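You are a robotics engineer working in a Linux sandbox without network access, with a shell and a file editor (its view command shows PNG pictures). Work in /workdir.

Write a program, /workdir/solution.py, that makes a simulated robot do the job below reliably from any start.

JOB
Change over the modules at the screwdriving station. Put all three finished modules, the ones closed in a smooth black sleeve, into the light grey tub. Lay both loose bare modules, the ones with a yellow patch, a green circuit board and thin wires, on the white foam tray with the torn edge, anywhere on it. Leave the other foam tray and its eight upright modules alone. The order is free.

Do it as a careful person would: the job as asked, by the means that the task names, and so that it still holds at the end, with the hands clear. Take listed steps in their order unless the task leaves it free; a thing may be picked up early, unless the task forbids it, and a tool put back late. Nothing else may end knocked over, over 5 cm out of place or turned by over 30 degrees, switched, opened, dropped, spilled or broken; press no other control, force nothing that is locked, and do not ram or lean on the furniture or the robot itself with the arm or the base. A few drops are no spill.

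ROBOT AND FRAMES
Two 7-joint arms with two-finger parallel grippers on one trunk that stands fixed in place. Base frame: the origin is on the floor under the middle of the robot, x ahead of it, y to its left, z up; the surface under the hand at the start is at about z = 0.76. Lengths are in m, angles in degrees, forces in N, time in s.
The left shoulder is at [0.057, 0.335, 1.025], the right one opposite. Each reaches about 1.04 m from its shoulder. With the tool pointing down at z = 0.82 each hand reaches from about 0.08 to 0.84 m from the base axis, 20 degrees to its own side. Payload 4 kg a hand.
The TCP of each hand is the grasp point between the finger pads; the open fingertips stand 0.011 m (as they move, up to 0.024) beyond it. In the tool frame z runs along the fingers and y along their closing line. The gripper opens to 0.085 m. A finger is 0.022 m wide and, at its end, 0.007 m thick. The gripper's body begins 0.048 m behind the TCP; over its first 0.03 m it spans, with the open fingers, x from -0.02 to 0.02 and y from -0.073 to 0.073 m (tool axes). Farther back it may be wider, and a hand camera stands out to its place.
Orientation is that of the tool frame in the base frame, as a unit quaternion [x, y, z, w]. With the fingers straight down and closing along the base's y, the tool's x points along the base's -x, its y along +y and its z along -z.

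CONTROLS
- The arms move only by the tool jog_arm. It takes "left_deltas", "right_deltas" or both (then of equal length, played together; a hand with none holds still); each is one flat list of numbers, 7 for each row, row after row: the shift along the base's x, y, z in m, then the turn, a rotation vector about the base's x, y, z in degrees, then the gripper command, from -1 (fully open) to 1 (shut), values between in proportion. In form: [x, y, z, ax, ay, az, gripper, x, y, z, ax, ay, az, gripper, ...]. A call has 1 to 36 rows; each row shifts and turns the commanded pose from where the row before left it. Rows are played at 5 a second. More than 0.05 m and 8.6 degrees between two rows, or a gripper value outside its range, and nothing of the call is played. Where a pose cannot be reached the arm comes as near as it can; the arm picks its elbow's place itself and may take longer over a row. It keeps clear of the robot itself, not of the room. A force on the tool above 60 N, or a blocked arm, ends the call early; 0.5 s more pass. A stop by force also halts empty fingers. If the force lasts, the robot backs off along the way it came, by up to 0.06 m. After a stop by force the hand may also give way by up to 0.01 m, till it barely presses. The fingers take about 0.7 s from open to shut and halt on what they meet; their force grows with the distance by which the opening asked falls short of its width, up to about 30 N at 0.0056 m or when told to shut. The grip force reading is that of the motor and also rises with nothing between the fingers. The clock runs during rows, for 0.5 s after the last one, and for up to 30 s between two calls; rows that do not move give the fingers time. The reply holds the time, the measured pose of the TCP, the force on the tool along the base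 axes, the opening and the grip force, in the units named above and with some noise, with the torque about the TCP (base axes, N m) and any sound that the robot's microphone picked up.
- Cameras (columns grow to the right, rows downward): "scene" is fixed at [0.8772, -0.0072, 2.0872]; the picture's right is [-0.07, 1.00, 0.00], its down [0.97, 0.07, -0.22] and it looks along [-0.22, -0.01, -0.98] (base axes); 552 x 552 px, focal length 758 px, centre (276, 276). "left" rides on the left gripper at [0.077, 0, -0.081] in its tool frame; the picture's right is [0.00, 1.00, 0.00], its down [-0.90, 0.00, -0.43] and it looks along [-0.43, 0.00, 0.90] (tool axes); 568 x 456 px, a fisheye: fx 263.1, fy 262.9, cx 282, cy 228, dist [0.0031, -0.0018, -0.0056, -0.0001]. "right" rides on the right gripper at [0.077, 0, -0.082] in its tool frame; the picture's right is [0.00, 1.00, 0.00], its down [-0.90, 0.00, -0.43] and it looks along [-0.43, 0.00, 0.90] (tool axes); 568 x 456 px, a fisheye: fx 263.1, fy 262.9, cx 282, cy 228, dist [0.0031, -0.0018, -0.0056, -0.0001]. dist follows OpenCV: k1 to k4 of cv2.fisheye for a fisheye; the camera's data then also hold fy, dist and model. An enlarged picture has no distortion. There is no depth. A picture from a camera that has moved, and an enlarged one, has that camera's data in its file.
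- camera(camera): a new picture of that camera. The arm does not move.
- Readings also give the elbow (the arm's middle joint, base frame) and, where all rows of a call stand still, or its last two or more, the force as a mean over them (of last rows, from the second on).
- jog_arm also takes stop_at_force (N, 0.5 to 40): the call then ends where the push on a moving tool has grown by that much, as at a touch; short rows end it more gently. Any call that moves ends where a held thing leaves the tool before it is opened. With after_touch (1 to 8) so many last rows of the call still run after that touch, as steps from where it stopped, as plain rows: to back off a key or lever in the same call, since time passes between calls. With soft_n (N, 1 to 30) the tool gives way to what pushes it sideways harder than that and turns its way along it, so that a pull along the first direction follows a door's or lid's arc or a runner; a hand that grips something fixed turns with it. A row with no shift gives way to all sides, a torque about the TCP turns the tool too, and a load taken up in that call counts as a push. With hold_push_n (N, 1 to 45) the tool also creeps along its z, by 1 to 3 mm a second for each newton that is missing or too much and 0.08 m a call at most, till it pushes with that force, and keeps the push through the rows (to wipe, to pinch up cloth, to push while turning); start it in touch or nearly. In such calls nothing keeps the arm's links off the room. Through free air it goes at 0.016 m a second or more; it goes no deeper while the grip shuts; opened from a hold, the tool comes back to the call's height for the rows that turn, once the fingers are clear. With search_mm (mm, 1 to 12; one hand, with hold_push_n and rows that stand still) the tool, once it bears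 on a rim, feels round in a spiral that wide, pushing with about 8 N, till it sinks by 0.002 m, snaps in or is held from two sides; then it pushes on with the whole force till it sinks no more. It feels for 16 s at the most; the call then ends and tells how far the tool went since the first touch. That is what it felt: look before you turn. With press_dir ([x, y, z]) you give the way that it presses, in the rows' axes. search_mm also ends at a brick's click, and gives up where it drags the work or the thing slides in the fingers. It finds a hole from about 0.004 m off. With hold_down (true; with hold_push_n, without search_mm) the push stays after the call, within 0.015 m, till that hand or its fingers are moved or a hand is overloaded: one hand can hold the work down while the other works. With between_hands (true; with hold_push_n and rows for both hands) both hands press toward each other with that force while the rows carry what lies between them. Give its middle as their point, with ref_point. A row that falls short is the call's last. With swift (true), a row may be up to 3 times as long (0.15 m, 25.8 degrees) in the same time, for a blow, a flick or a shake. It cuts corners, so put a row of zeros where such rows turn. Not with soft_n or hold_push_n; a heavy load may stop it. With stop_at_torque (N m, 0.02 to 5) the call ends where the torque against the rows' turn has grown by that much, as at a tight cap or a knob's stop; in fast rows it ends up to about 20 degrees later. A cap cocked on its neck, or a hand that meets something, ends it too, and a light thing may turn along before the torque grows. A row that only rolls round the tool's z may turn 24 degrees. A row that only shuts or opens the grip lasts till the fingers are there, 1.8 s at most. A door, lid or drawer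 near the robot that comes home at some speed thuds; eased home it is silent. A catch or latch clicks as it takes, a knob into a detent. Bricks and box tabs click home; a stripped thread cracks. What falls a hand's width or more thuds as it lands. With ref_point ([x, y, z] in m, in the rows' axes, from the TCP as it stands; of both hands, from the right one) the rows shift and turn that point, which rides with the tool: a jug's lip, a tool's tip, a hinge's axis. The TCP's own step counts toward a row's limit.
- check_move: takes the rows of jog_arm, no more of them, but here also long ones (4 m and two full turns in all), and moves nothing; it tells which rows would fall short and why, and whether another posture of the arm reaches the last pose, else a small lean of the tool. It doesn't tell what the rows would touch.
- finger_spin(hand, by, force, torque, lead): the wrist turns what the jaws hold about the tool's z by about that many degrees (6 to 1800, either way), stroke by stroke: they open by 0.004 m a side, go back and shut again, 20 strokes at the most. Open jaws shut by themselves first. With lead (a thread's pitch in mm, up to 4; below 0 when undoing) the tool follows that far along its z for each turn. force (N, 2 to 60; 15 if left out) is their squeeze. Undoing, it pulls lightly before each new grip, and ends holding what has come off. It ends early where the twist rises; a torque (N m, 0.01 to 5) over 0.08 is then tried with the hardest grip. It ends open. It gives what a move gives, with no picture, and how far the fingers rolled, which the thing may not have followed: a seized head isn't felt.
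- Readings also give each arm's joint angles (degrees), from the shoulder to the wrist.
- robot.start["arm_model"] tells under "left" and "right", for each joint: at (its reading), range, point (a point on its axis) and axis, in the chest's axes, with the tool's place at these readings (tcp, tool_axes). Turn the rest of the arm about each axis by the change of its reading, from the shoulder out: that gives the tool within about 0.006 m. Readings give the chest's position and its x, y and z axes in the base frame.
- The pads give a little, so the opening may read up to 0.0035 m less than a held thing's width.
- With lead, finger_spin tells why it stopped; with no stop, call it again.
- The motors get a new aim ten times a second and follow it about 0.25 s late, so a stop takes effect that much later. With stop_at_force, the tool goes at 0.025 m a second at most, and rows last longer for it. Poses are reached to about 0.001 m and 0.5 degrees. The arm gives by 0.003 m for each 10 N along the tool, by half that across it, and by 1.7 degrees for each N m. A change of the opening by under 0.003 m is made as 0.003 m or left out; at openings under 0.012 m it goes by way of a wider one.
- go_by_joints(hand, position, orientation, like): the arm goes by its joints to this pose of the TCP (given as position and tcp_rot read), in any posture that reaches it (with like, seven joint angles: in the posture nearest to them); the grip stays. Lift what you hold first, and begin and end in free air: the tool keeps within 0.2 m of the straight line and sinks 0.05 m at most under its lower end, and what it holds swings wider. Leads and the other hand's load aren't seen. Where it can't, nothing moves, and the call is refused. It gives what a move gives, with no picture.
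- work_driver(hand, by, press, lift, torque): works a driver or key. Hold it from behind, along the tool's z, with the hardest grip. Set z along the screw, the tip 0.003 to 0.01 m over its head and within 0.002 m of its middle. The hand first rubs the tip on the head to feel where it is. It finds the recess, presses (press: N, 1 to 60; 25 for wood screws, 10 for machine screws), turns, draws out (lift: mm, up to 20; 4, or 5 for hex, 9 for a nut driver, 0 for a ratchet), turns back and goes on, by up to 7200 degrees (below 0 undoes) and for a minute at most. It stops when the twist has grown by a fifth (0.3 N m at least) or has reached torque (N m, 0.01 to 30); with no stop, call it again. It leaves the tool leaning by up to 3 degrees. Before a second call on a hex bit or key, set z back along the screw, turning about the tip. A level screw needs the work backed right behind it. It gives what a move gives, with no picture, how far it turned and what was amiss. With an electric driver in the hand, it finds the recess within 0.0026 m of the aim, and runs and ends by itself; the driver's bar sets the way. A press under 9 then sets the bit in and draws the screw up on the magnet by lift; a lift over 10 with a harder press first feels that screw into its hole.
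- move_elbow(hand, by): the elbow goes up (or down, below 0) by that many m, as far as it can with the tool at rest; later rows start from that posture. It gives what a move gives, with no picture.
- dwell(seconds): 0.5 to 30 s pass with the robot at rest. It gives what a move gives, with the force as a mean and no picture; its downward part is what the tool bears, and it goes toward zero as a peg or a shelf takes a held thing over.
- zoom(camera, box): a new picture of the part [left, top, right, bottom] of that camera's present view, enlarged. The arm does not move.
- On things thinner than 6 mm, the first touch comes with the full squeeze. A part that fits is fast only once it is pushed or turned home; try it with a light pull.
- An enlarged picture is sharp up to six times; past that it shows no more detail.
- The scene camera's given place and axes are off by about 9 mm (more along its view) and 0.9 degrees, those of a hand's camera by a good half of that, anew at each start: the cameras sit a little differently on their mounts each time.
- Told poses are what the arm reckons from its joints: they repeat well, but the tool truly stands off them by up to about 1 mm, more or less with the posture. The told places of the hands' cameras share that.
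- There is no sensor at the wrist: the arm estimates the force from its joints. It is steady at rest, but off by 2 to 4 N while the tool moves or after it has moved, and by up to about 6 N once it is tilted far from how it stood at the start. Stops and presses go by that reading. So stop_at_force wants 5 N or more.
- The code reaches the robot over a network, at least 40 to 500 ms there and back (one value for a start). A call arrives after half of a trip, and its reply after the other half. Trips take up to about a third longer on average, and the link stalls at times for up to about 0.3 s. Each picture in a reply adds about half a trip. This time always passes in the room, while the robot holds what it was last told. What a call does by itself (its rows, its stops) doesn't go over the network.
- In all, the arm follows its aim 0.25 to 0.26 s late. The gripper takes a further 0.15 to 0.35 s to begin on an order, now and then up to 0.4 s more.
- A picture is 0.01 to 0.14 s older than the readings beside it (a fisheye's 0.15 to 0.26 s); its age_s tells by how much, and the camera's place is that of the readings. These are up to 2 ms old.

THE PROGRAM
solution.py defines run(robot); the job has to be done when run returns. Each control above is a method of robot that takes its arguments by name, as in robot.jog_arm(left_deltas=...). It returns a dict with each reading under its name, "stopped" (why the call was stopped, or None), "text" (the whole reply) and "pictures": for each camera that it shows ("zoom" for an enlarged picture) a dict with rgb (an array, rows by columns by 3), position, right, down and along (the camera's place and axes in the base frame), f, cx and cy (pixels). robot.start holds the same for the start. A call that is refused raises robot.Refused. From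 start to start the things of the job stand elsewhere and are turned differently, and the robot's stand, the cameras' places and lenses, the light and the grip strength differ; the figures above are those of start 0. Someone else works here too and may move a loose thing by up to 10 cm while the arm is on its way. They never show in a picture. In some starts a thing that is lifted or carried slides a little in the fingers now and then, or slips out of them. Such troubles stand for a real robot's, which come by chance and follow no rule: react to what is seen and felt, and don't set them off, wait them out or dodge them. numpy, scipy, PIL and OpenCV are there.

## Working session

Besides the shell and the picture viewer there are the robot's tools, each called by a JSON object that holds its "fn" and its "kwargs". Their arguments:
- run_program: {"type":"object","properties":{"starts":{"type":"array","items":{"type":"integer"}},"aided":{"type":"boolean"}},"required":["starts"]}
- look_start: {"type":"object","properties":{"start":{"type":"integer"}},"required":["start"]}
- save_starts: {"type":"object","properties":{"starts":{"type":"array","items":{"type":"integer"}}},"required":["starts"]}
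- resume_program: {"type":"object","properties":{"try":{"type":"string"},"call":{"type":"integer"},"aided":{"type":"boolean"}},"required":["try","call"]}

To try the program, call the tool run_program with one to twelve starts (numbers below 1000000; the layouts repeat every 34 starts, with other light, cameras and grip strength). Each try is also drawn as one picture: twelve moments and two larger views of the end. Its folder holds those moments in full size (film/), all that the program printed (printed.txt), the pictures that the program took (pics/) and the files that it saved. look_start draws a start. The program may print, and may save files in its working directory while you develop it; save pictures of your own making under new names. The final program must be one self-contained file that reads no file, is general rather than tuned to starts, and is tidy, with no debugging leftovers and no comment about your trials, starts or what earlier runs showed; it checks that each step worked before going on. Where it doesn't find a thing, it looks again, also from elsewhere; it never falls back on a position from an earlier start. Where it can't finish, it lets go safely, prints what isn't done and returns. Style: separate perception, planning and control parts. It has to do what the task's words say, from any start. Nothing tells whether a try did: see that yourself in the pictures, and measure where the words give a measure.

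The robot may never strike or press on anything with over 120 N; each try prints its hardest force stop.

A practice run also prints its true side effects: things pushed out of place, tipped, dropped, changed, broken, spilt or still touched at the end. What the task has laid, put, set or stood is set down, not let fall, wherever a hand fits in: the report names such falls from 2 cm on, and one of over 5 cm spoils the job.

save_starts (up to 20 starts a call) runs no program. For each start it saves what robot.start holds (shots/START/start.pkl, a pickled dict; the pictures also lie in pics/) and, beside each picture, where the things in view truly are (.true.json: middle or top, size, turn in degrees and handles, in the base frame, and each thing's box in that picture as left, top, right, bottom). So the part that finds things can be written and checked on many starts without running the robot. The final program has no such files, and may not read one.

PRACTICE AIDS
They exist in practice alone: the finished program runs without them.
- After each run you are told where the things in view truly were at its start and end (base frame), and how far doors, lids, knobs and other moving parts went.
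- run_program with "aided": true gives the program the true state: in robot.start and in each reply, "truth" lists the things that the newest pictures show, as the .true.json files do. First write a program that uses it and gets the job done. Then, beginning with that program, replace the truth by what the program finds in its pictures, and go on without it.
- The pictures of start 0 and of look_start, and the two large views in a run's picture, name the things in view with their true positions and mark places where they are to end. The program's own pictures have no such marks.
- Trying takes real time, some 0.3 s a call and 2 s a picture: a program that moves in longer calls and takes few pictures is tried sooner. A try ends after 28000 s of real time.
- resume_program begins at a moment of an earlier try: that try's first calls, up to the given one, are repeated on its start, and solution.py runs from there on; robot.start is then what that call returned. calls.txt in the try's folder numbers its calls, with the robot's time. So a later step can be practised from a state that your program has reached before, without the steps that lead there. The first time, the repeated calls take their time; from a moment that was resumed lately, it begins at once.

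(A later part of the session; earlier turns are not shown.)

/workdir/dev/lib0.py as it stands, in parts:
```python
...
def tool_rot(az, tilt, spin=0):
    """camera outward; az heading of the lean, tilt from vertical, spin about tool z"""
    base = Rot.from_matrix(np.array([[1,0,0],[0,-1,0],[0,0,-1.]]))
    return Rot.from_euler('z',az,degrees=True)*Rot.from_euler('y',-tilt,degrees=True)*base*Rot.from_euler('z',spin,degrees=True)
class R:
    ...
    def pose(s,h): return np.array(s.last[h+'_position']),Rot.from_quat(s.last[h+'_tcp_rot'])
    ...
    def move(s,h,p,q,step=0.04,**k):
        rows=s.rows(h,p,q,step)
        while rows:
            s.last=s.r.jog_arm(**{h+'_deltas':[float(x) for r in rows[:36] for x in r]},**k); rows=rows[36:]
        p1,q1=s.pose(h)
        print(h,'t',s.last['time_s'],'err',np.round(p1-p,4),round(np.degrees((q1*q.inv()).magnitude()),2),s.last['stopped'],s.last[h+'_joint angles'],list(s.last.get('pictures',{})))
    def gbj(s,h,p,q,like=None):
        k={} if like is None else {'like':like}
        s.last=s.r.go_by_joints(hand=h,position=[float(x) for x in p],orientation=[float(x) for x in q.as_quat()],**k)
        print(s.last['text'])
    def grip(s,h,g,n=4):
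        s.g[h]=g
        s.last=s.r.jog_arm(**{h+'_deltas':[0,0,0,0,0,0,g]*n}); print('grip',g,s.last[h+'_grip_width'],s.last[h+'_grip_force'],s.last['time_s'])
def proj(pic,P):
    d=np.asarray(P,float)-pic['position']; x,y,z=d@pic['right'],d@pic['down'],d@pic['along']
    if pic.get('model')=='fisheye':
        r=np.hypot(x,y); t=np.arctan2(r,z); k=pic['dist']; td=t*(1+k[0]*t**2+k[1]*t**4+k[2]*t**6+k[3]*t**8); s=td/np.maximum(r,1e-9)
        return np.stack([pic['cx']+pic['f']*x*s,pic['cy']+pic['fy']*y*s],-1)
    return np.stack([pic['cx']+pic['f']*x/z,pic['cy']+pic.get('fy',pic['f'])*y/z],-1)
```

View /workdir/runs/002_start0/film.png

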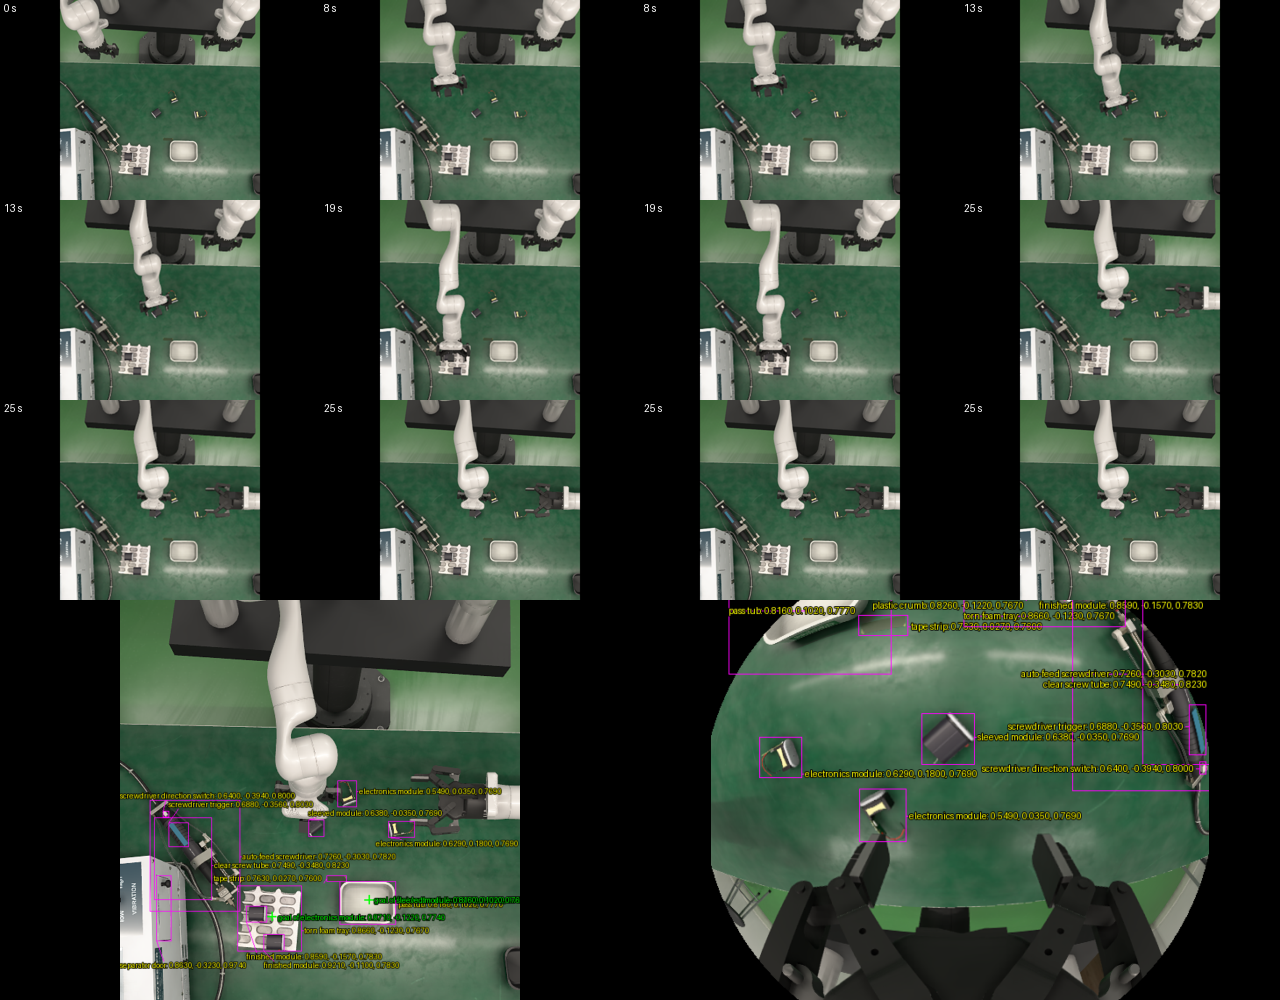

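```bash
cd /workdir; cat > dev/mont.py <<'EOF'
import sys
from PIL import Image
out=sys.argv[1]; cols=int(sys.argv[2]); ims=[Image.open(f).convert('RGB') for f in sys.argv[3:]]
w=max(i.width for i in ims); h=max(i.height for i in ims)
W=Image.new('RGB',(w*cols,h*((len(ims)+cols-1)//cols)))
for k,i in enumerate(ims): W.paste(i,(w*(k%cols),h*(k//cols)))
W.save(out)
EOF
python3 dev/mont.py pics/a.png 3 runs/002_start0/pics/00[123]_zoom.png runs/002_start0/pics/018_left.png runs/002_start0/pics/019_scene.png
```

```text
(no output)
```

View /workdir/pics/a.png

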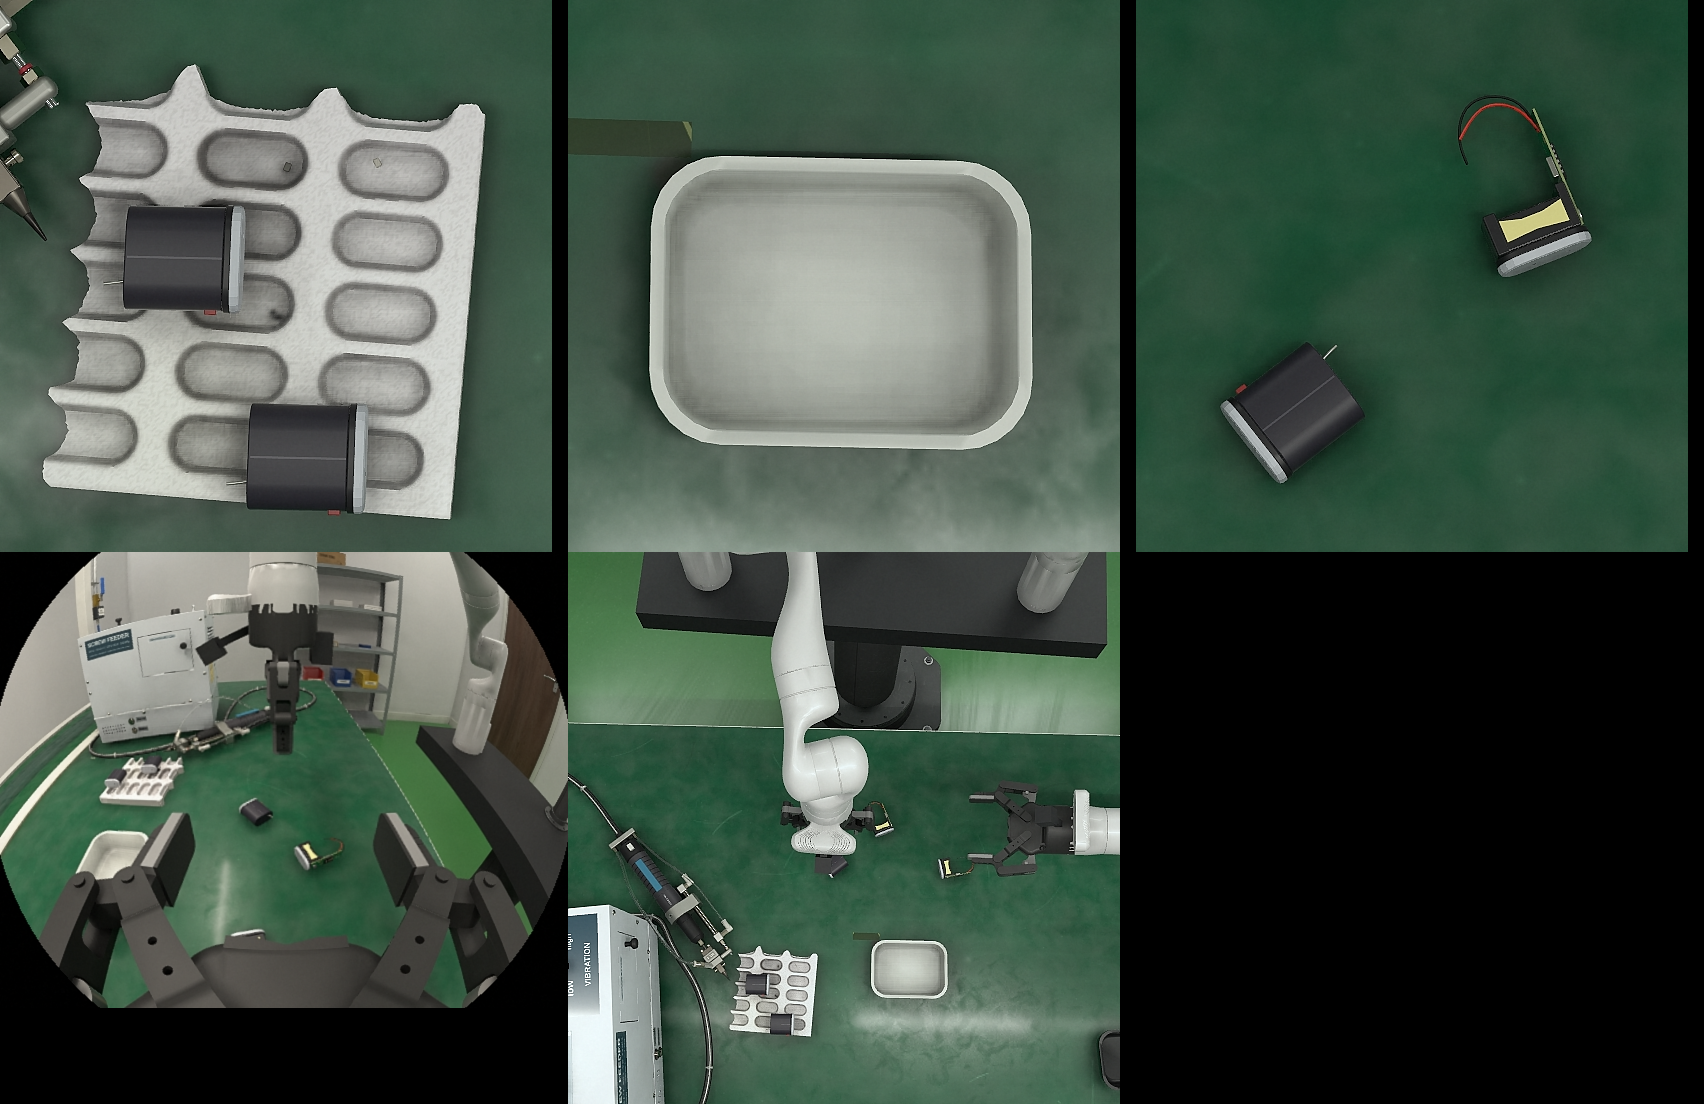

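```bash
cd /workdir; cat >> dev/lib0.py <<'EOF'
def zoom_at(robot,cam,P,half):
    pic=robot.camera(camera=cam)['pictures'][cam]
    u,v=proj(pic,P); h,w=pic['rgb'].shape[:2]; hv=half*h/w
    return robot.zoom(camera=cam,box=[int(max(0,u-half)),int(max(0,v-hv)),int(min(w,u+half)),int(min(h,v+hv))])
def truth(rep,keys=('module','pass tub','foam')):
    t=rep.get('truth'); t=t['things'] if isinstance(t,dict) else t
    for x in t or []:
        if any(k in x['name'] for k in keys): print('   T',{k:v for k,v in x.items() if k!='box'})
def gcmd(w): return 1-2*w/0.085
EOF
cat dev/lib0.py > solution.py; cat >> solution.py <<'EOF'
def run(robot):
    r=R(robot)
    r.gbj('right',[0.55,-0.15,0.95],tool_rot(10,25))
    # finger profile under the scene camera
    r.gbj('left',[0.70,0.05,1.15],Rot.from_euler('z',-90,degrees=True)*tool_rot(0,90))
    for w in (0.085,0.042,0.0):
        r.grip('left',gcmd(w),6)
        zoom_at(robot,'scene',r.pose('left')[0]+[0,0.04,0],70)
    r.grip('left',gcmd(0.042),6)
    r.move('left',[0.70,0.05,1.15],Rot.from_euler('z',-90,degrees=True)*tool_rot(0,90,90))
    zoom_at(robot,'scene',r.pose('left')[0]+[0,0.07,0],90)
    r.gbj('left',[0.45,0.35,1.0],tool_rot(0,0))
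    # oblique close-ups
    r.move('right',[0.58,-0.02,0.82],tool_rot(30,65))
    z=zoom_at(robot,'right',[0.638,-0.035,0.769],80); print(z['text'],{k:v for k,v in z['pictures']['zoom'].items() if k!='rgb'})
    r.move('right',[0.52,-0.03,0.82],tool_rot(70,65))
    zoom_at(robot,'right',[0.549,0.035,0.769],80)
    r.move('right',[0.50,0.0,0.82],tool_rot(20,65))
    zoom_at(robot,'right',[0.549,0.035,0.769],80)
    r.move('right',[0.58,0.11,0.82],tool_rot(60,65))
    zoom_at(robot,'right',[0.629,0.18,0.769],80)
    r.move('right',[0.74,0.05,0.84],tool_rot(30,55))
    z=zoom_at(robot,'right',[0.816,0.102,0.777],140); truth(z)
EOF
```

```text
(no output)
```

{"fn": "run_program", "kwargs": {"starts": [0], "aided": true}}

```text
start 0: the program ran to its end; ended at 46 s after 31 calls; force stops 0; side effects: none; picture: runs/003_start0/film.png
truly, at the start (base frame, m): finished module middle [0.859, -0.157, 0.783], turned -87.0 degrees; pass tub middle [0.816, 0.102, 0.777], turned -87.0 degrees; finished module middle [0.921, -0.11, 0.783], turned -87.0 degrees; sleeved module middle [0.638, -0.035, 0.769], turned 132.0 degrees; electronics module middle [0.629, 0.18, 0.769], turned 104.0 degrees; torn foam tray top [0.871, -0.122, 0.774], turned -91.0 degrees; electronics module middle [0.549, 0.035, 0.769], turned -154.0 degrees; screwdriver direction switch middle [0.64, -0.394, 0.8], slid to -0.004 (shut -0.004, open 0.004); screwdriver trigger middle [0.688, -0.356, 0.803], turned to -0.0 degrees (shut 0.0, open 3.0); clear screw tube middle [0.749, -0.348, 0.823]; auto-feed screwdriver middle [0.726, -0.303, 0.782], turned -137.0 degrees; separator door middle [0.863, -0.323, 0.974], turned to 0.0 degrees (shut 0.0, open 110.0); feeder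 power switch middle [0.835, -0.463, 1.075], turned to 24.0 degrees (shut -24.0, open 24.0)
truly, at the end (base frame, m): finished module middle [0.859, -0.157, 0.783], turned -87.0 degrees; pass tub middle [0.816, 0.102, 0.777], turned -87.0 degrees; finished module middle [0.921, -0.11, 0.783], turned -87.0 degrees; sleeved module middle [0.638, -0.035, 0.769], turned 132.0 degrees; electronics module middle [0.629, 0.18, 0.769], turned 104.0 degrees; torn foam tray top [0.871, -0.122, 0.774], turned -91.0 degrees; electronics module middle [0.549, 0.035, 0.769], turned -154.0 degrees; tape strip middle [0.763, 0.027, 0.76], turned -88.0 degrees; torn foam tray middle [0.866, -0.123, 0.767], turned -91.0 degrees; auto-feed screwdriver middle [0.726, -0.303, 0.782], turned -137.0 degrees; clear screw tube middle [0.749, -0.348, 0.823]; screwdriver trigger middle [0.688, -0.356, 0.803], turned to -0.0 degrees (shut 0.0, open 3.0); separator door middle [0.863, -0.323, 0.974], turned to 0.0 degrees (shut 0.0, open 110.0); manual feed button middle [0.981, -0.301, 0.818], slid to -0.0 (shut 0.0, open 0.002); module holder middle [0.712, 0.598, 0.775], turned -84.0 degrees; cable tie offcut middle [1.082, -0.225, 0.761], turned -13.0 degrees
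truly, parts that move: screwdriver direction switch slides from -4 (shut) to 4 (open) mm: -4 at the start, -4 to -4 on the way, -4 at the end; screwdriver trigger turns from 0 (shut) to 3 (open) degrees: -0 at the start, -0 to -0 on the way, -0 at the end; separator door turns from 0 (shut) to 110 (open) degrees: 0 at the start, 0 to 0 on the way, 0 at the end; feeder power switch turns from -24 (shut) to 24 (open) degrees: 24 at the start, 24 to 24 on the way, 24 at the end; manual feed button slides from 0 (shut) to 2 (open) mm: -0 at the start, -0 to -0 on the way, -0 at the end
ght_position: [0.5496, -0.15, 0.9499]
right_tcp_rot: [0.973, 0.084, 0.216, -0.02]
right_contact_force: [-0.3, 0.6, 0.1]
right_wrist_torque: [0.13, 0.03, 0.02]
right_grip_width: 0.0851
right_grip_force: 0.1
right_joint angles: [45.0, 21.0, 28.8, 108.1, -12.1, 29.0, -0.7]
right_elbow: [0.1729, -0.2259, 1.417]
chest position: [0.0001, -0.0, 1.0247]
chest axes: [[1.0, 0.0, 0.0], [0.0, 1.0, 0.0], [0.0, 0.0, 1.0]]
right t 38.0 err [0.0007 0.0005 0.0004] 0.25 None [28.1, 55.3, -4.4, 128.3, -2.4, -68.5, 4.0] []
3.02 times; it has an f, cx and cy of its own {'position': array([ 0.544 , -0.041 ,  0.9245]), 'right': array([ 0.4995, -0.8663,  0.001 ]), 'down': array([-0.6696, -0.3868, -0.634 ]), 'along': array([ 0.5497,  0.3161, -0.7733]), 'f': 794.0, 'cx': 64.5, 'cy': 107.4, 'age_s': 0.202}
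right t 39.9 err [-0.0006  0.0002 -0.001 ] 0.25 None [-12.9, 59.9, -25.5, 120.5, 65.1, -44.1, 8.0] []
right t 42.4 err [ 0.     -0.0005  0.0004] 0.34 None [42.5, 57.3, -12.9, 134.1, -31.5, -79.7, 3.8] []
right t 44.4 err [ 0.0008  0.0004 -0.0001] 0.28 None [4.9, 63.7, -33.8, 108.2, 26.4, -38.0, 23.8] []
right t 46.1 err [-0.0005  0.0005 -0.0003] 0.54 None [20.7, 55.2, -13.0, 89.6, -12.7, -19.6, 21.8] []
   T {'name': 'finished module', 'centre': [0.859, -0.157, 0.783], 'size': [0.047, 0.035, 0.018], 'yaw': -87.0, 'tilt': 0, 'foot_top_z': [0.774, 0.791]}
   T {'name': 'pass tub', 'centre': [0.816, 0.102, 0.777], 'size': [0.125, 0.092, 0.034], 'yaw': -87.0, 'tilt': 0, 'foot_top_z': [0.76, 0.795]}
   T {'name': 'finished module', 'centre': [0.921, -0.11, 0.783], 'size': [0.047, 0.035, 0.018], 'yaw': -87.0, 'tilt': 0, 'foot_top_z': [0.774, 0.791]}
   T {'name': 'sleeved module', 'centre': [0.638, -0.035, 0.769], 'size': [0.047, 0.035, 0.018], 'yaw': 132.0, 'tilt': 0, 'foot_top_z': [0.76, 0.777]}
   T {'name': 'electronics module', 'centre': [0.629, 0.18, 0.769], 'size': [0.062, 0.035, 0.018], 'yaw': 104.0, 'tilt': 0, 'foot_top_z': [0.76, 0.777]}
   T {'name': 'torn foam tray', 'top': [0.871, -0.122, 0.774], 'size': [0.1, 0.11], 'yaw': -91.0}
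   T {'name': 'electronics module', 'centre': [0.549, 0.035, 0.769], 'size': [0.065, 0.035, 0.018], 'yaw': -154.0, 'tilt': 0, 'foot_top_z': [0.76, 0.777]}
   T {'name': 'torn foam tray', 'centre': [0.866, -0.123, 0.767], 'size': [0.134, 0.144, 0.014], 'yaw': -91.0, 'tilt': 0, 'foot_top_z': [0.76, 0.774]}
   T {'name': 'module holder', 'centre': [0.712, 0.598, 0.775], 'size': [0.09, 0.06, 0.03], 'yaw': -84.0, 'tilt': 0, 'foot_top_z': [0.76, 0.79]}
```

```bash
cd /workdir; python3 dev/mont.py pics/a.png 3 runs/003_start0/pics/*_zoom.png; ls runs/003_start0/pics/*zoom.png; for f in $(ls runs/003_start0/pics/*zoom.json | head -4); do cat $f; echo; done; grep -E "^grip|^left t" runs/003_start0/printed.txt
```

```text
runs/003_start0/pics/007_zoom.png
runs/003_start0/pics/010_zoom.png
runs/003_start0/pics/013_zoom.png
runs/003_start0/pics/018_zoom.png
runs/003_start0/pics/023_zoom.png
runs/003_start0/pics/026_zoom.png
runs/003_start0/pics/030_zoom.png
runs/003_start0/pics/033_zoom.png
runs/003_start0/pics/036_zoom.png
{"position": [0.8772, -0.0072, 2.0872], "right": [-0.0681, 0.9977, 0.0], "down": [0.9737, 0.0665, -0.2178], "along": [-0.2173, -0.0148, -0.976], "f": 2989.9, "cx": -63.1, "cy": 157.7, "age_s": 0.028}
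{"position": [0.8772, -0.0072, 2.0872], "right": [-0.0681, 0.9977, 0.0], "down": [0.9737, 0.0665, -0.2178], "along": [-0.2173, -0.0148, -0.976], "f": 2989.9, "cx": -63.1, "cy": 157.7, "age_s": 0.031}
{"position": [0.8772, -0.0072, 2.0872], "right": [-0.0681, 0.9977, 0.0], "down": [0.9737, 0.0665, -0.2178], "along": [-0.2173, -0.0148, -0.976], "f": 2989.9, "cx": -63.1, "cy": 157.7, "age_s": 0.049}
{"position": [0.8772, -0.0072, 2.0872], "right": [-0.0681, 0.9977, 0.0], "down": [0.9737, 0.0665, -0.2178], "along": [-0.2173, -0.0148, -0.976], "f": 2325.5, "cx": -64.4, "cy": 177.9, "age_s": 0.038}
grip -1.0 0.0851 0.1 14.7
grip 0.0117647058823529 0.0423 0.2 17.4
grip 1.0 0.0 22.1 19.9
grip 0.0117647058823529 0.0423 0.1 22.4
left t 25.9 err [ 0.0002  0.0005 -0.0001] 0.16 None [-24.7, 77.8, -86.2, 53.4, -9.7, 61.6, 175.1] []
```

View /workdir/pics/a.png

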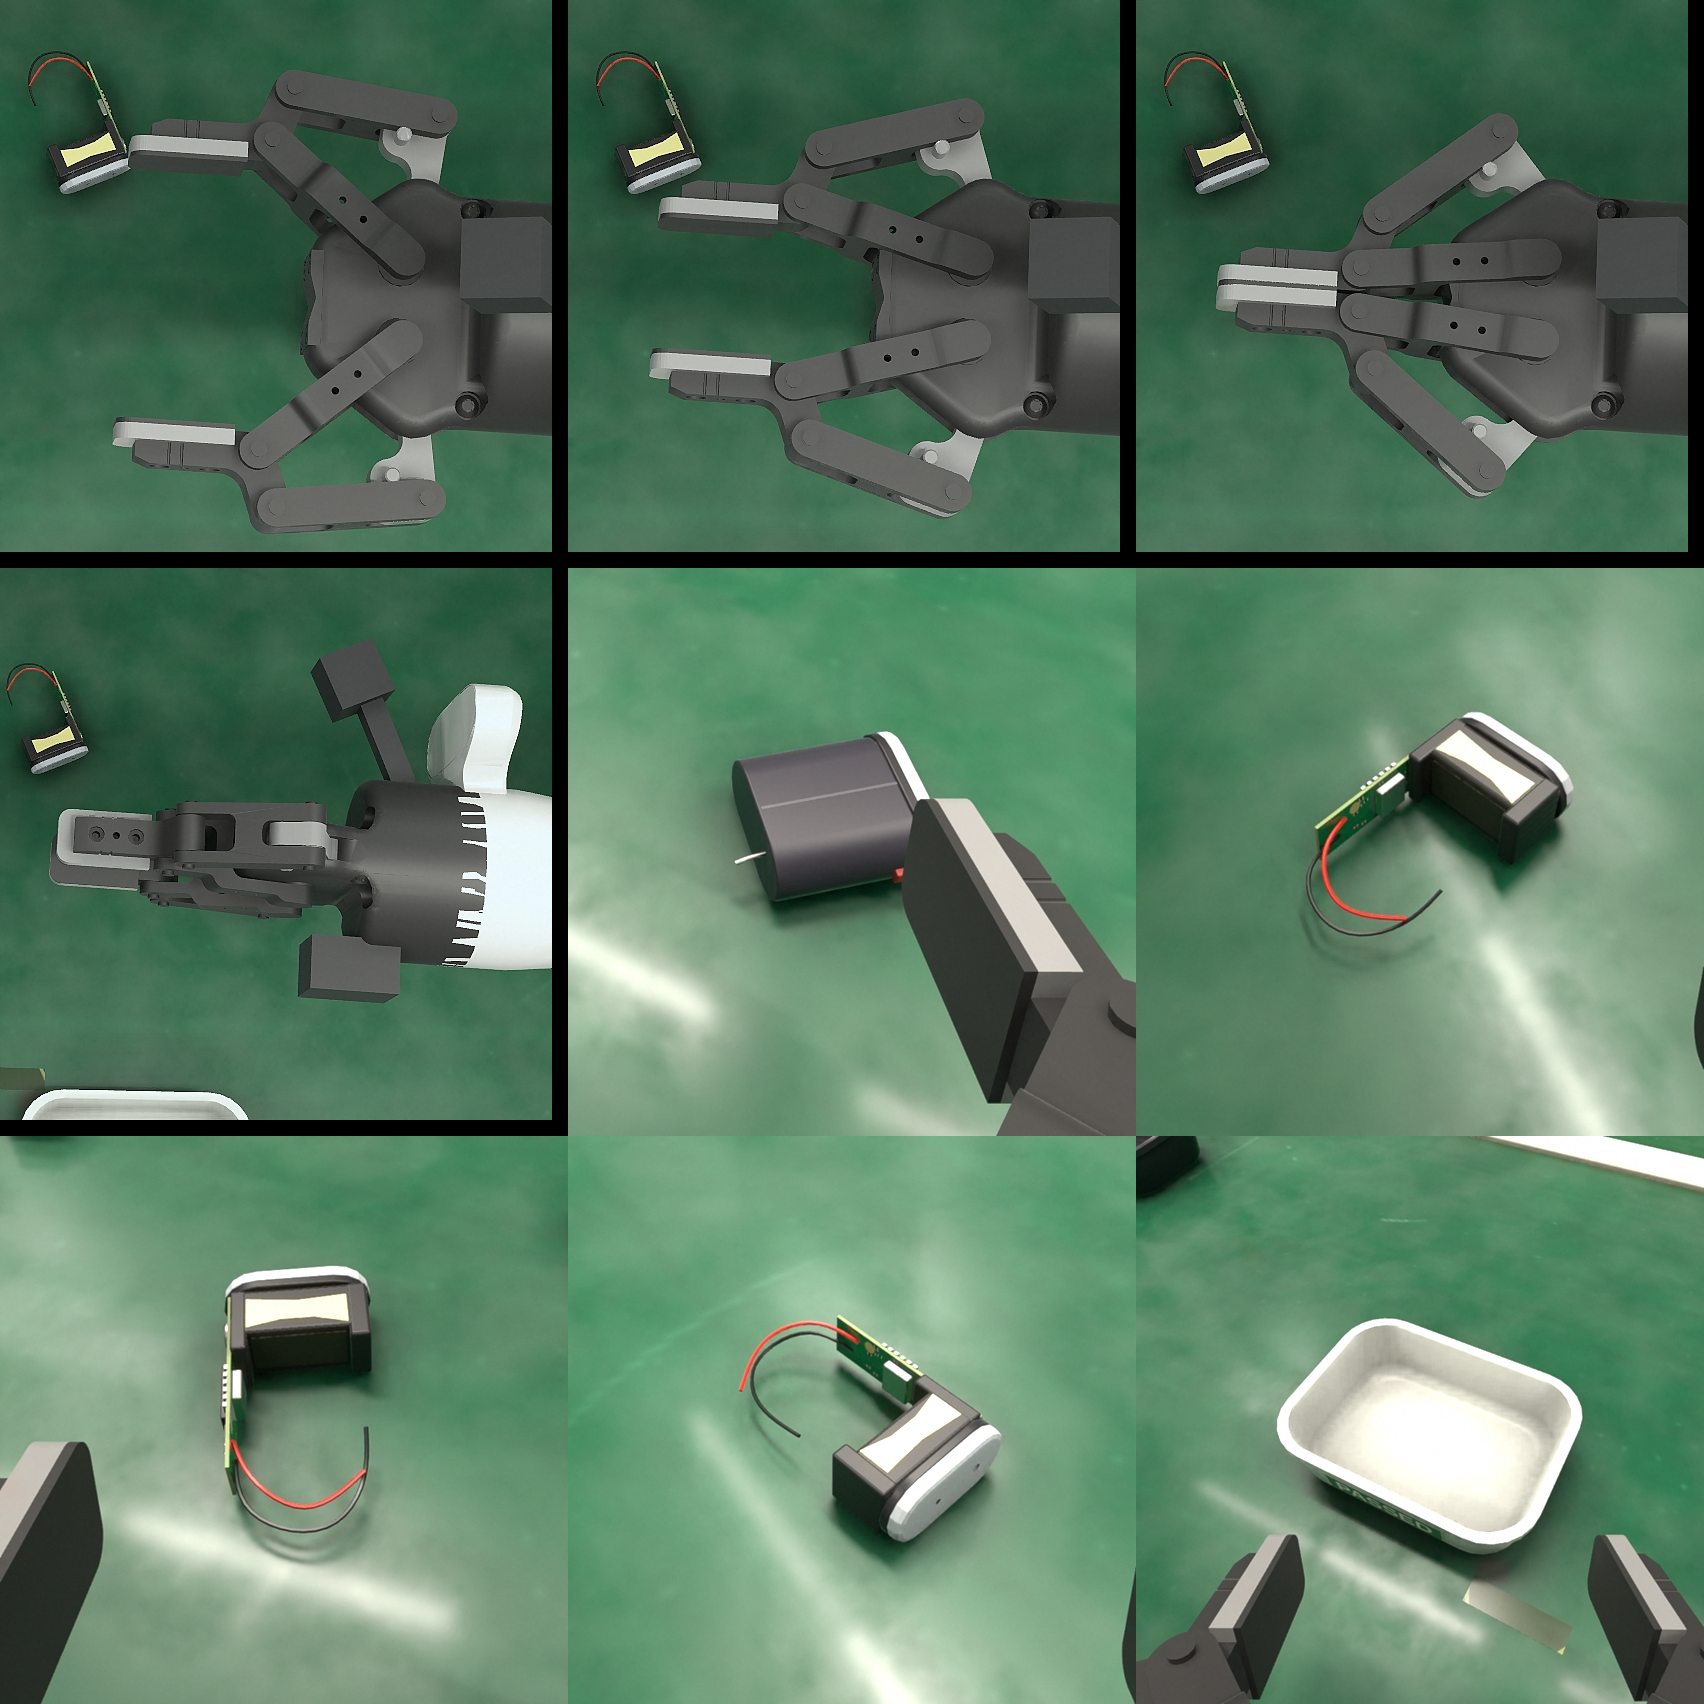

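```bash
cd /workdir; cat >> dev/lib0.py <<'EOF'
def tip(w): return 0.024-0.0572+np.sqrt(0.0572**2-(w/2-0.0052)**2)
def tcp_for(q,low,w):
    """TCP such that the middle of the fingertip edge is over low[:2] and its lowest corner at low[2]"""
    M=q.as_matrix(); p=np.array(low,float)-M[:,2]*tip(w); p[2]+=0.011*abs(M[2,0]); return p
def T(robot,name,near=None):
    t=robot.camera(camera='scene')['truth']; t=t['things'] if isinstance(t,dict) else t
    for x in t:
        if any(k in x['name'] for k in name) and 'centre' in x: print('   T',x['name'],x['centre'],x['yaw'],x['tilt'],x['foot_top_z'])
def dirv(a): return np.array([np.cos(np.radians(a)),np.sin(np.radians(a)),0])
EOF
sed -i "s/print(s.last\['text'\])$/print('gbj',s.last['time_s'],s.last[h+'_joint angles'])/" dev/lib0.py
sed -i "s/,list(s.last.get('pictures',{})))/,s.last[h+'_contact_force'])/" dev/lib0.py
cat dev/lib0.py > solution.py; cat >> solution.py <<'EOF'
def run(robot):
    r=R(robot); h='right'; up=np.array([0,0,0.06])
    r.gbj(h,[0.55,-0.15,0.95],tool_rot(10,25))
    # touch the bench
    r.grip(h,gcmd(0.04),5)
    for tl in (0,30):
        q=tool_rot(10,tl); r.move(h,tcp_for(q,[0.55,-0.15,0.768],0.04),q)
        p=tcp_for(q,[0.55,-0.15,0.755],0.04); r.move(h,p,q,step=0.001,stop_at_force=5); print(r.last['text'].split('\n')[:3], r.last['stopped'])
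        print('tip z at stop',0.755+r.pose(h)[0][2]-p[2])
        r.move(h,p+up,q)
    # end grip over the pin
    q=tool_rot(42,0); c=np.array([0.638,-0.035,0.763])
    r.grip(h,gcmd(0.065),4); r.move(h,tcp_for(q,c+up,0.04),q); r.move(h,tcp_for(q,c,0.04),q,step=0.02)
    r.grip(h,1,5); robot.camera(camera=h); r.move(h,tcp_for(q,c+up,0.04),q); T(robot,['sleeved']); robot.camera(camera=h); print(r.last[h+'_grip_width'],r.last[h+'_contact_force'])
    r.move(h,tcp_for(q,c,0.04),q,step=0.02); r.grip(h,gcmd(0.065),4); r.move(h,tcp_for(q,c+up,0.04),q)
    r.move(h,[0.5,-0.3,0.95],tool_rot(0,20)); T(robot,['sleeved'])
    # side grip with the left hand
    h='left'; q=tool_rot(-48,25)
    r.gbj(h,[0.6,0.1,0.95],tool_rot(-20,25))
    c=c+dirv(132)*0.002
    r.grip(h,gcmd(0.055),4); r.move(h,tcp_for(q,c+up,0.035),q); r.move(h,tcp_for(q,c,0.035),q,step=0.02)
    r.grip(h,1,5); robot.camera(camera=h); r.move(h,tcp_for(q,c+up,0.035),q); robot.camera(camera=h); T(robot,['sleeved'])
    q=tool_rot(3,25); t=np.array([0.816,0.102,0.78])
    r.move(h,tcp_for(q,t+up,0.035),q); r.move(h,tcp_for(q,t,0.035),q)
    p=tcp_for(q,t-[0,0,0.02],0.035); r.move(h,p,q,step=0.001,stop_at_force=5); print('tip z at stop',0.76+r.pose(h)[0][2]-p[2])
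    robot.camera(camera=h); T(robot,['sleeved','pass tub'])
    r.grip(h,gcmd(0.04),4); r.move(h,r.pose(h)[0]+up,q); robot.camera(camera=h); T(robot,['sleeved','pass tub'])
    r.grip(h,1,5)
    for a,back,go in ((93,0.030,0.025),(3,0.026,0.0),(-87,0.0,0.0)):
        pass
    # push the module to the +y wall
    t[2]=0.769
    r.move(h,tcp_for(q,t+up-dirv(93)*0.032,0),q); r.move(h,tcp_for(q,t-dirv(93)*0.032,0),q,step=0.01,stop_at_force=8)
    for d in (0.0,0.012,0.018):
        r.move(h,tcp_for(q,t+dirv(93)*d,0),q,step=0.004); T(robot,['sleeved','pass tub'])
    r.move(h,r.pose(h)[0]-dirv(93)*0.005,q); r.move(h,r.pose(h)[0]+up,q); T(robot,['sleeved','pass tub']); robot.camera(camera=h)
    # fingers against the -y wall
    r.move(h,tcp_for(q,t-dirv(93)*0.02+up,0),q);r.move(h,tcp_for(q,t-dirv(93)*0.02,0),q,step=0.01,stop_at_force=8)
    for d in (0.035,0.045,0.052):
        r.move(h,tcp_for(q,t-dirv(93)*d,0),q,step=0.004); T(robot,['sleeved','pass tub'])
    r.move(h,tcp_for(q,t-dirv(93)*0.025,0),q,step=0.004)
    for d in (0.025,0.035,0.045):
        r.move(h,tcp_for(q,t-dirv(93)*0.025-dirv(3)*d,0),q,step=0.004); T(robot,['sleeved','pass tub'])
    r.move(h,r.pose(h)[0]+dirv(3)*0.015,q); r.move(h,r.pose(h)[0]+up,q)
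EOF
```

```text
(no output)
```

{"fn": "run_program", "kwargs": {"starts": [0], "aided": true}}

```text
start 0: the program ran to its end; ended at 89 s after 69 calls; force stops 0; side effects: none; picture: runs/004_start0/film.png
truly, at the start (base frame, m): finished module middle [0.859, -0.157, 0.783], turned -87.0 degrees; pass tub middle [0.816, 0.102, 0.777], turned -87.0 degrees; finished module middle [0.921, -0.11, 0.783], turned -87.0 degrees; sleeved module middle [0.638, -0.035, 0.769], turned 132.0 degrees; electronics module middle [0.629, 0.18, 0.769], turned 104.0 degrees; torn foam tray top [0.871, -0.122, 0.774], turned -91.0 degrees; electronics module middle [0.549, 0.035, 0.769], turned -154.0 degrees; screwdriver direction switch middle [0.64, -0.394, 0.8], slid to -0.004 (shut -0.004, open 0.004); screwdriver trigger middle [0.688, -0.356, 0.803], turned to -0.0 degrees (shut 0.0, open 3.0); clear screw tube middle [0.749, -0.348, 0.823]; auto-feed screwdriver middle [0.726, -0.303, 0.782], turned -137.0 degrees; separator door middle [0.863, -0.323, 0.974], turned to 0.0 degrees (shut 0.0, open 110.0); feeder power switch middle [0.835, -0.463, 1.075], turned to 24.0 degrees (shut -24.0, open 24.0)
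truly, at the end (base frame, m): finished module middle [0.859, -0.157, 0.783], turned -87.0 degrees; pass tub middle [0.798, 0.106, 0.777], turned -74.0 degrees; finished module middle [0.921, -0.11, 0.783], turned -87.0 degrees; sleeved module middle [0.772, 0.135, 0.773], turned 173.0 degrees; electronics module middle [0.629, 0.18, 0.769], turned 104.0 degrees; torn foam tray top [0.871, -0.122, 0.774], turned -91.0 degrees; electronics module middle [0.549, 0.035, 0.769], turned -154.0 degrees; tape strip middle [0.763, 0.027, 0.76], turned -88.0 degrees; screwdriver direction switch middle [0.64, -0.394, 0.8], slid to -0.004 (shut -0.004, open 0.004); torn foam tray middle [0.866, -0.123, 0.767], turned -91.0 degrees; screwdriver trigger middle [0.688, -0.356, 0.803], turned to -0.0 degrees (shut 0.0, open 3.0); auto-feed screwdriver middle [0.726, -0.303, 0.782], turned -137.0 degrees; clear screw tube middle [0.749, -0.348, 0.823]; screwdriver hose bundle middle [0.77, -0.463, 0.767]; separator door middle [0.863, -0.323, 0.974], turned to 0.0 degrees (shut 0.0, open 110.0); manual feed button middle [0.981, -0.301, 0.818], slid to -0.0 (shut 0.0, open 0.002)
truly, parts that move: screwdriver direction switch slides from -4 (shut) to 4 (open) mm: -4 at the start, -4 to -4 on the way, -4 at the end; screwdriver trigger turns from 0 (shut) to 3 (open) degrees: -0 at the start, -0 to -0 on the way, -0 at the end; separator door turns from 0 (shut) to 110 (open) degrees: 0 at the start, 0 to 0 on the way, 0 at the end; feeder power switch turns from -24 (shut) to 24 (open) degrees: 24 at the start, 24 to 24 on the way, 24 at the end; manual feed button slides from 0 (shut) to 2 (open) mm: -0 at the start, -0 to -0 on the way, -0 at the end
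66.2, 41.1, 56.6, -38.7, 44.1, -2.8] [1.8, -1.7, 0.3]
   T pass tub [0.817, 0.105, 0.777] -88.0 0 [0.76, 0.795]
   T sleeved module [0.828, 0.141, 0.773] 160.0 0 [0.764, 0.782]
left t 70.7 err [-0.0002  0.0013 -0.0012] 0.5 None [35.2, 66.9, 41.6, 55.0, -38.4, 45.5, -4.3] [0.5, 1.5, -0.2]
left t 71.7 err [-0.0005 -0.0001  0.0001] 0.11 None [35.7, 62.7, 44.2, 53.3, -37.7, 51.3, -4.3] [-0.7, 0.4, -0.3]
   T pass tub [0.817, 0.106, 0.777] -87.0 0 [0.76, 0.795]
   T sleeved module [0.828, 0.141, 0.773] 161.0 0 [0.764, 0.782]
left t 73.3 err [ 0.0013 -0.0001  0.0006] 0.1 None [36.9, 64.9, 45.0, 47.6, -36.6, 54.3, -9.4] [2.7, 0.0, 0.0]
left t 76.3 err [-0.0007 -0.0004 -0.0004] 0.2 None [37.1, 68.6, 42.6, 50.9, -37.6, 47.5, -8.5] [1.9, 0.4, 0.1]
left t 77.7 err [ 0.0004  0.0009 -0.0002] 0.25 None [37.6, 69.6, 43.2, 48.3, -37.1, 49.0, -10.7] [2.2, 1.2, -1.4]
   T pass tub [0.817, 0.106, 0.777] -87.0 0 [0.76, 0.795]
   T sleeved module [0.828, 0.141, 0.773] 161.0 0 [0.764, 0.782]
left t 78.9 err [-0.0003 -0.0001  0.0002] 0.6 None [38.0, 70.2, 43.5, 46.7, -37.0, 50.0, -12.7] [2.2, 0.9, -0.7]
   T pass tub [0.817, 0.104, 0.777] -87.0 0 [0.76, 0.795]
   T sleeved module [0.827, 0.14, 0.773] 161.0 0 [0.764, 0.782]
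left t 79.9 err [ 0.0002 -0.0005  0.    ] 0.1 None [38.2, 70.9, 43.8, 45.0, -36.5, 51.0, -13.6] [1.8, -0.7, -0.5]
   T pass tub [0.816, 0.097, 0.777] -85.0 0 [0.76, 0.795]
   T sleeved module [0.825, 0.133, 0.773] 163.0 0 [0.764, 0.782]
left t 82.7 err [ 0.0004 -0.0006 -0.0005] 0.3 None [37.3, 69.6, 44.2, 49.0, -38.8, 49.4, -9.0] [1.9, 1.5, -0.9]
left t 84.7 err [-0.0004  0.0002  0.0004] 0.21 None [40.6, 66.1, 43.2, 58.4, -39.0, 44.1, -6.6] [1.3, 0.1, 0.0]
   T pass tub [0.812, 0.096, 0.777] -88.0 0 [0.76, 0.795]
   T sleeved module [0.823, 0.131, 0.773] 161.0 0 [0.764, 0.782]
left t 85.9 err [0.0006 0.     0.0006] 0.17 None [41.3, 65.2, 42.9, 60.3, -38.9, 43.6, -6.3] [2.3, -1.1, 0.9]
   T pass tub [0.805, 0.098, 0.783] -85.0 9 [0.76, 0.807]
   T sleeved module [0.815, 0.134, 0.781] 163.0 9 [0.768, 0.794]
left t 87.1 err [-0.0002  0.0002  0.0001] 0.17 None [42.4, 64.1, 42.6, 63.4, -39.0, 41.9, -5.7] [2.8, -0.4, 0.0]
   T pass tub [0.79, 0.103, 0.79] -74.0 19 [0.759, 0.821]
   T sleeved module [0.767, 0.133, 0.781] 171.0 19 [0.763, 0.798]
left t 87.9 err [-0.0008 -0.0002 -0.0011] 0.21 None [41.1, 65.6, 42.7, 60.0, -38.7, 43.1, -6.5] [1.3, 0.4, 0.0]
left t 88.9 err [-0.0002  0.001   0.0001] 0.09 None [41.1, 61.3, 44.4, 57.3, -35.8, 49.6, -8.2] [0.8, -0.6, -1.7]
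```

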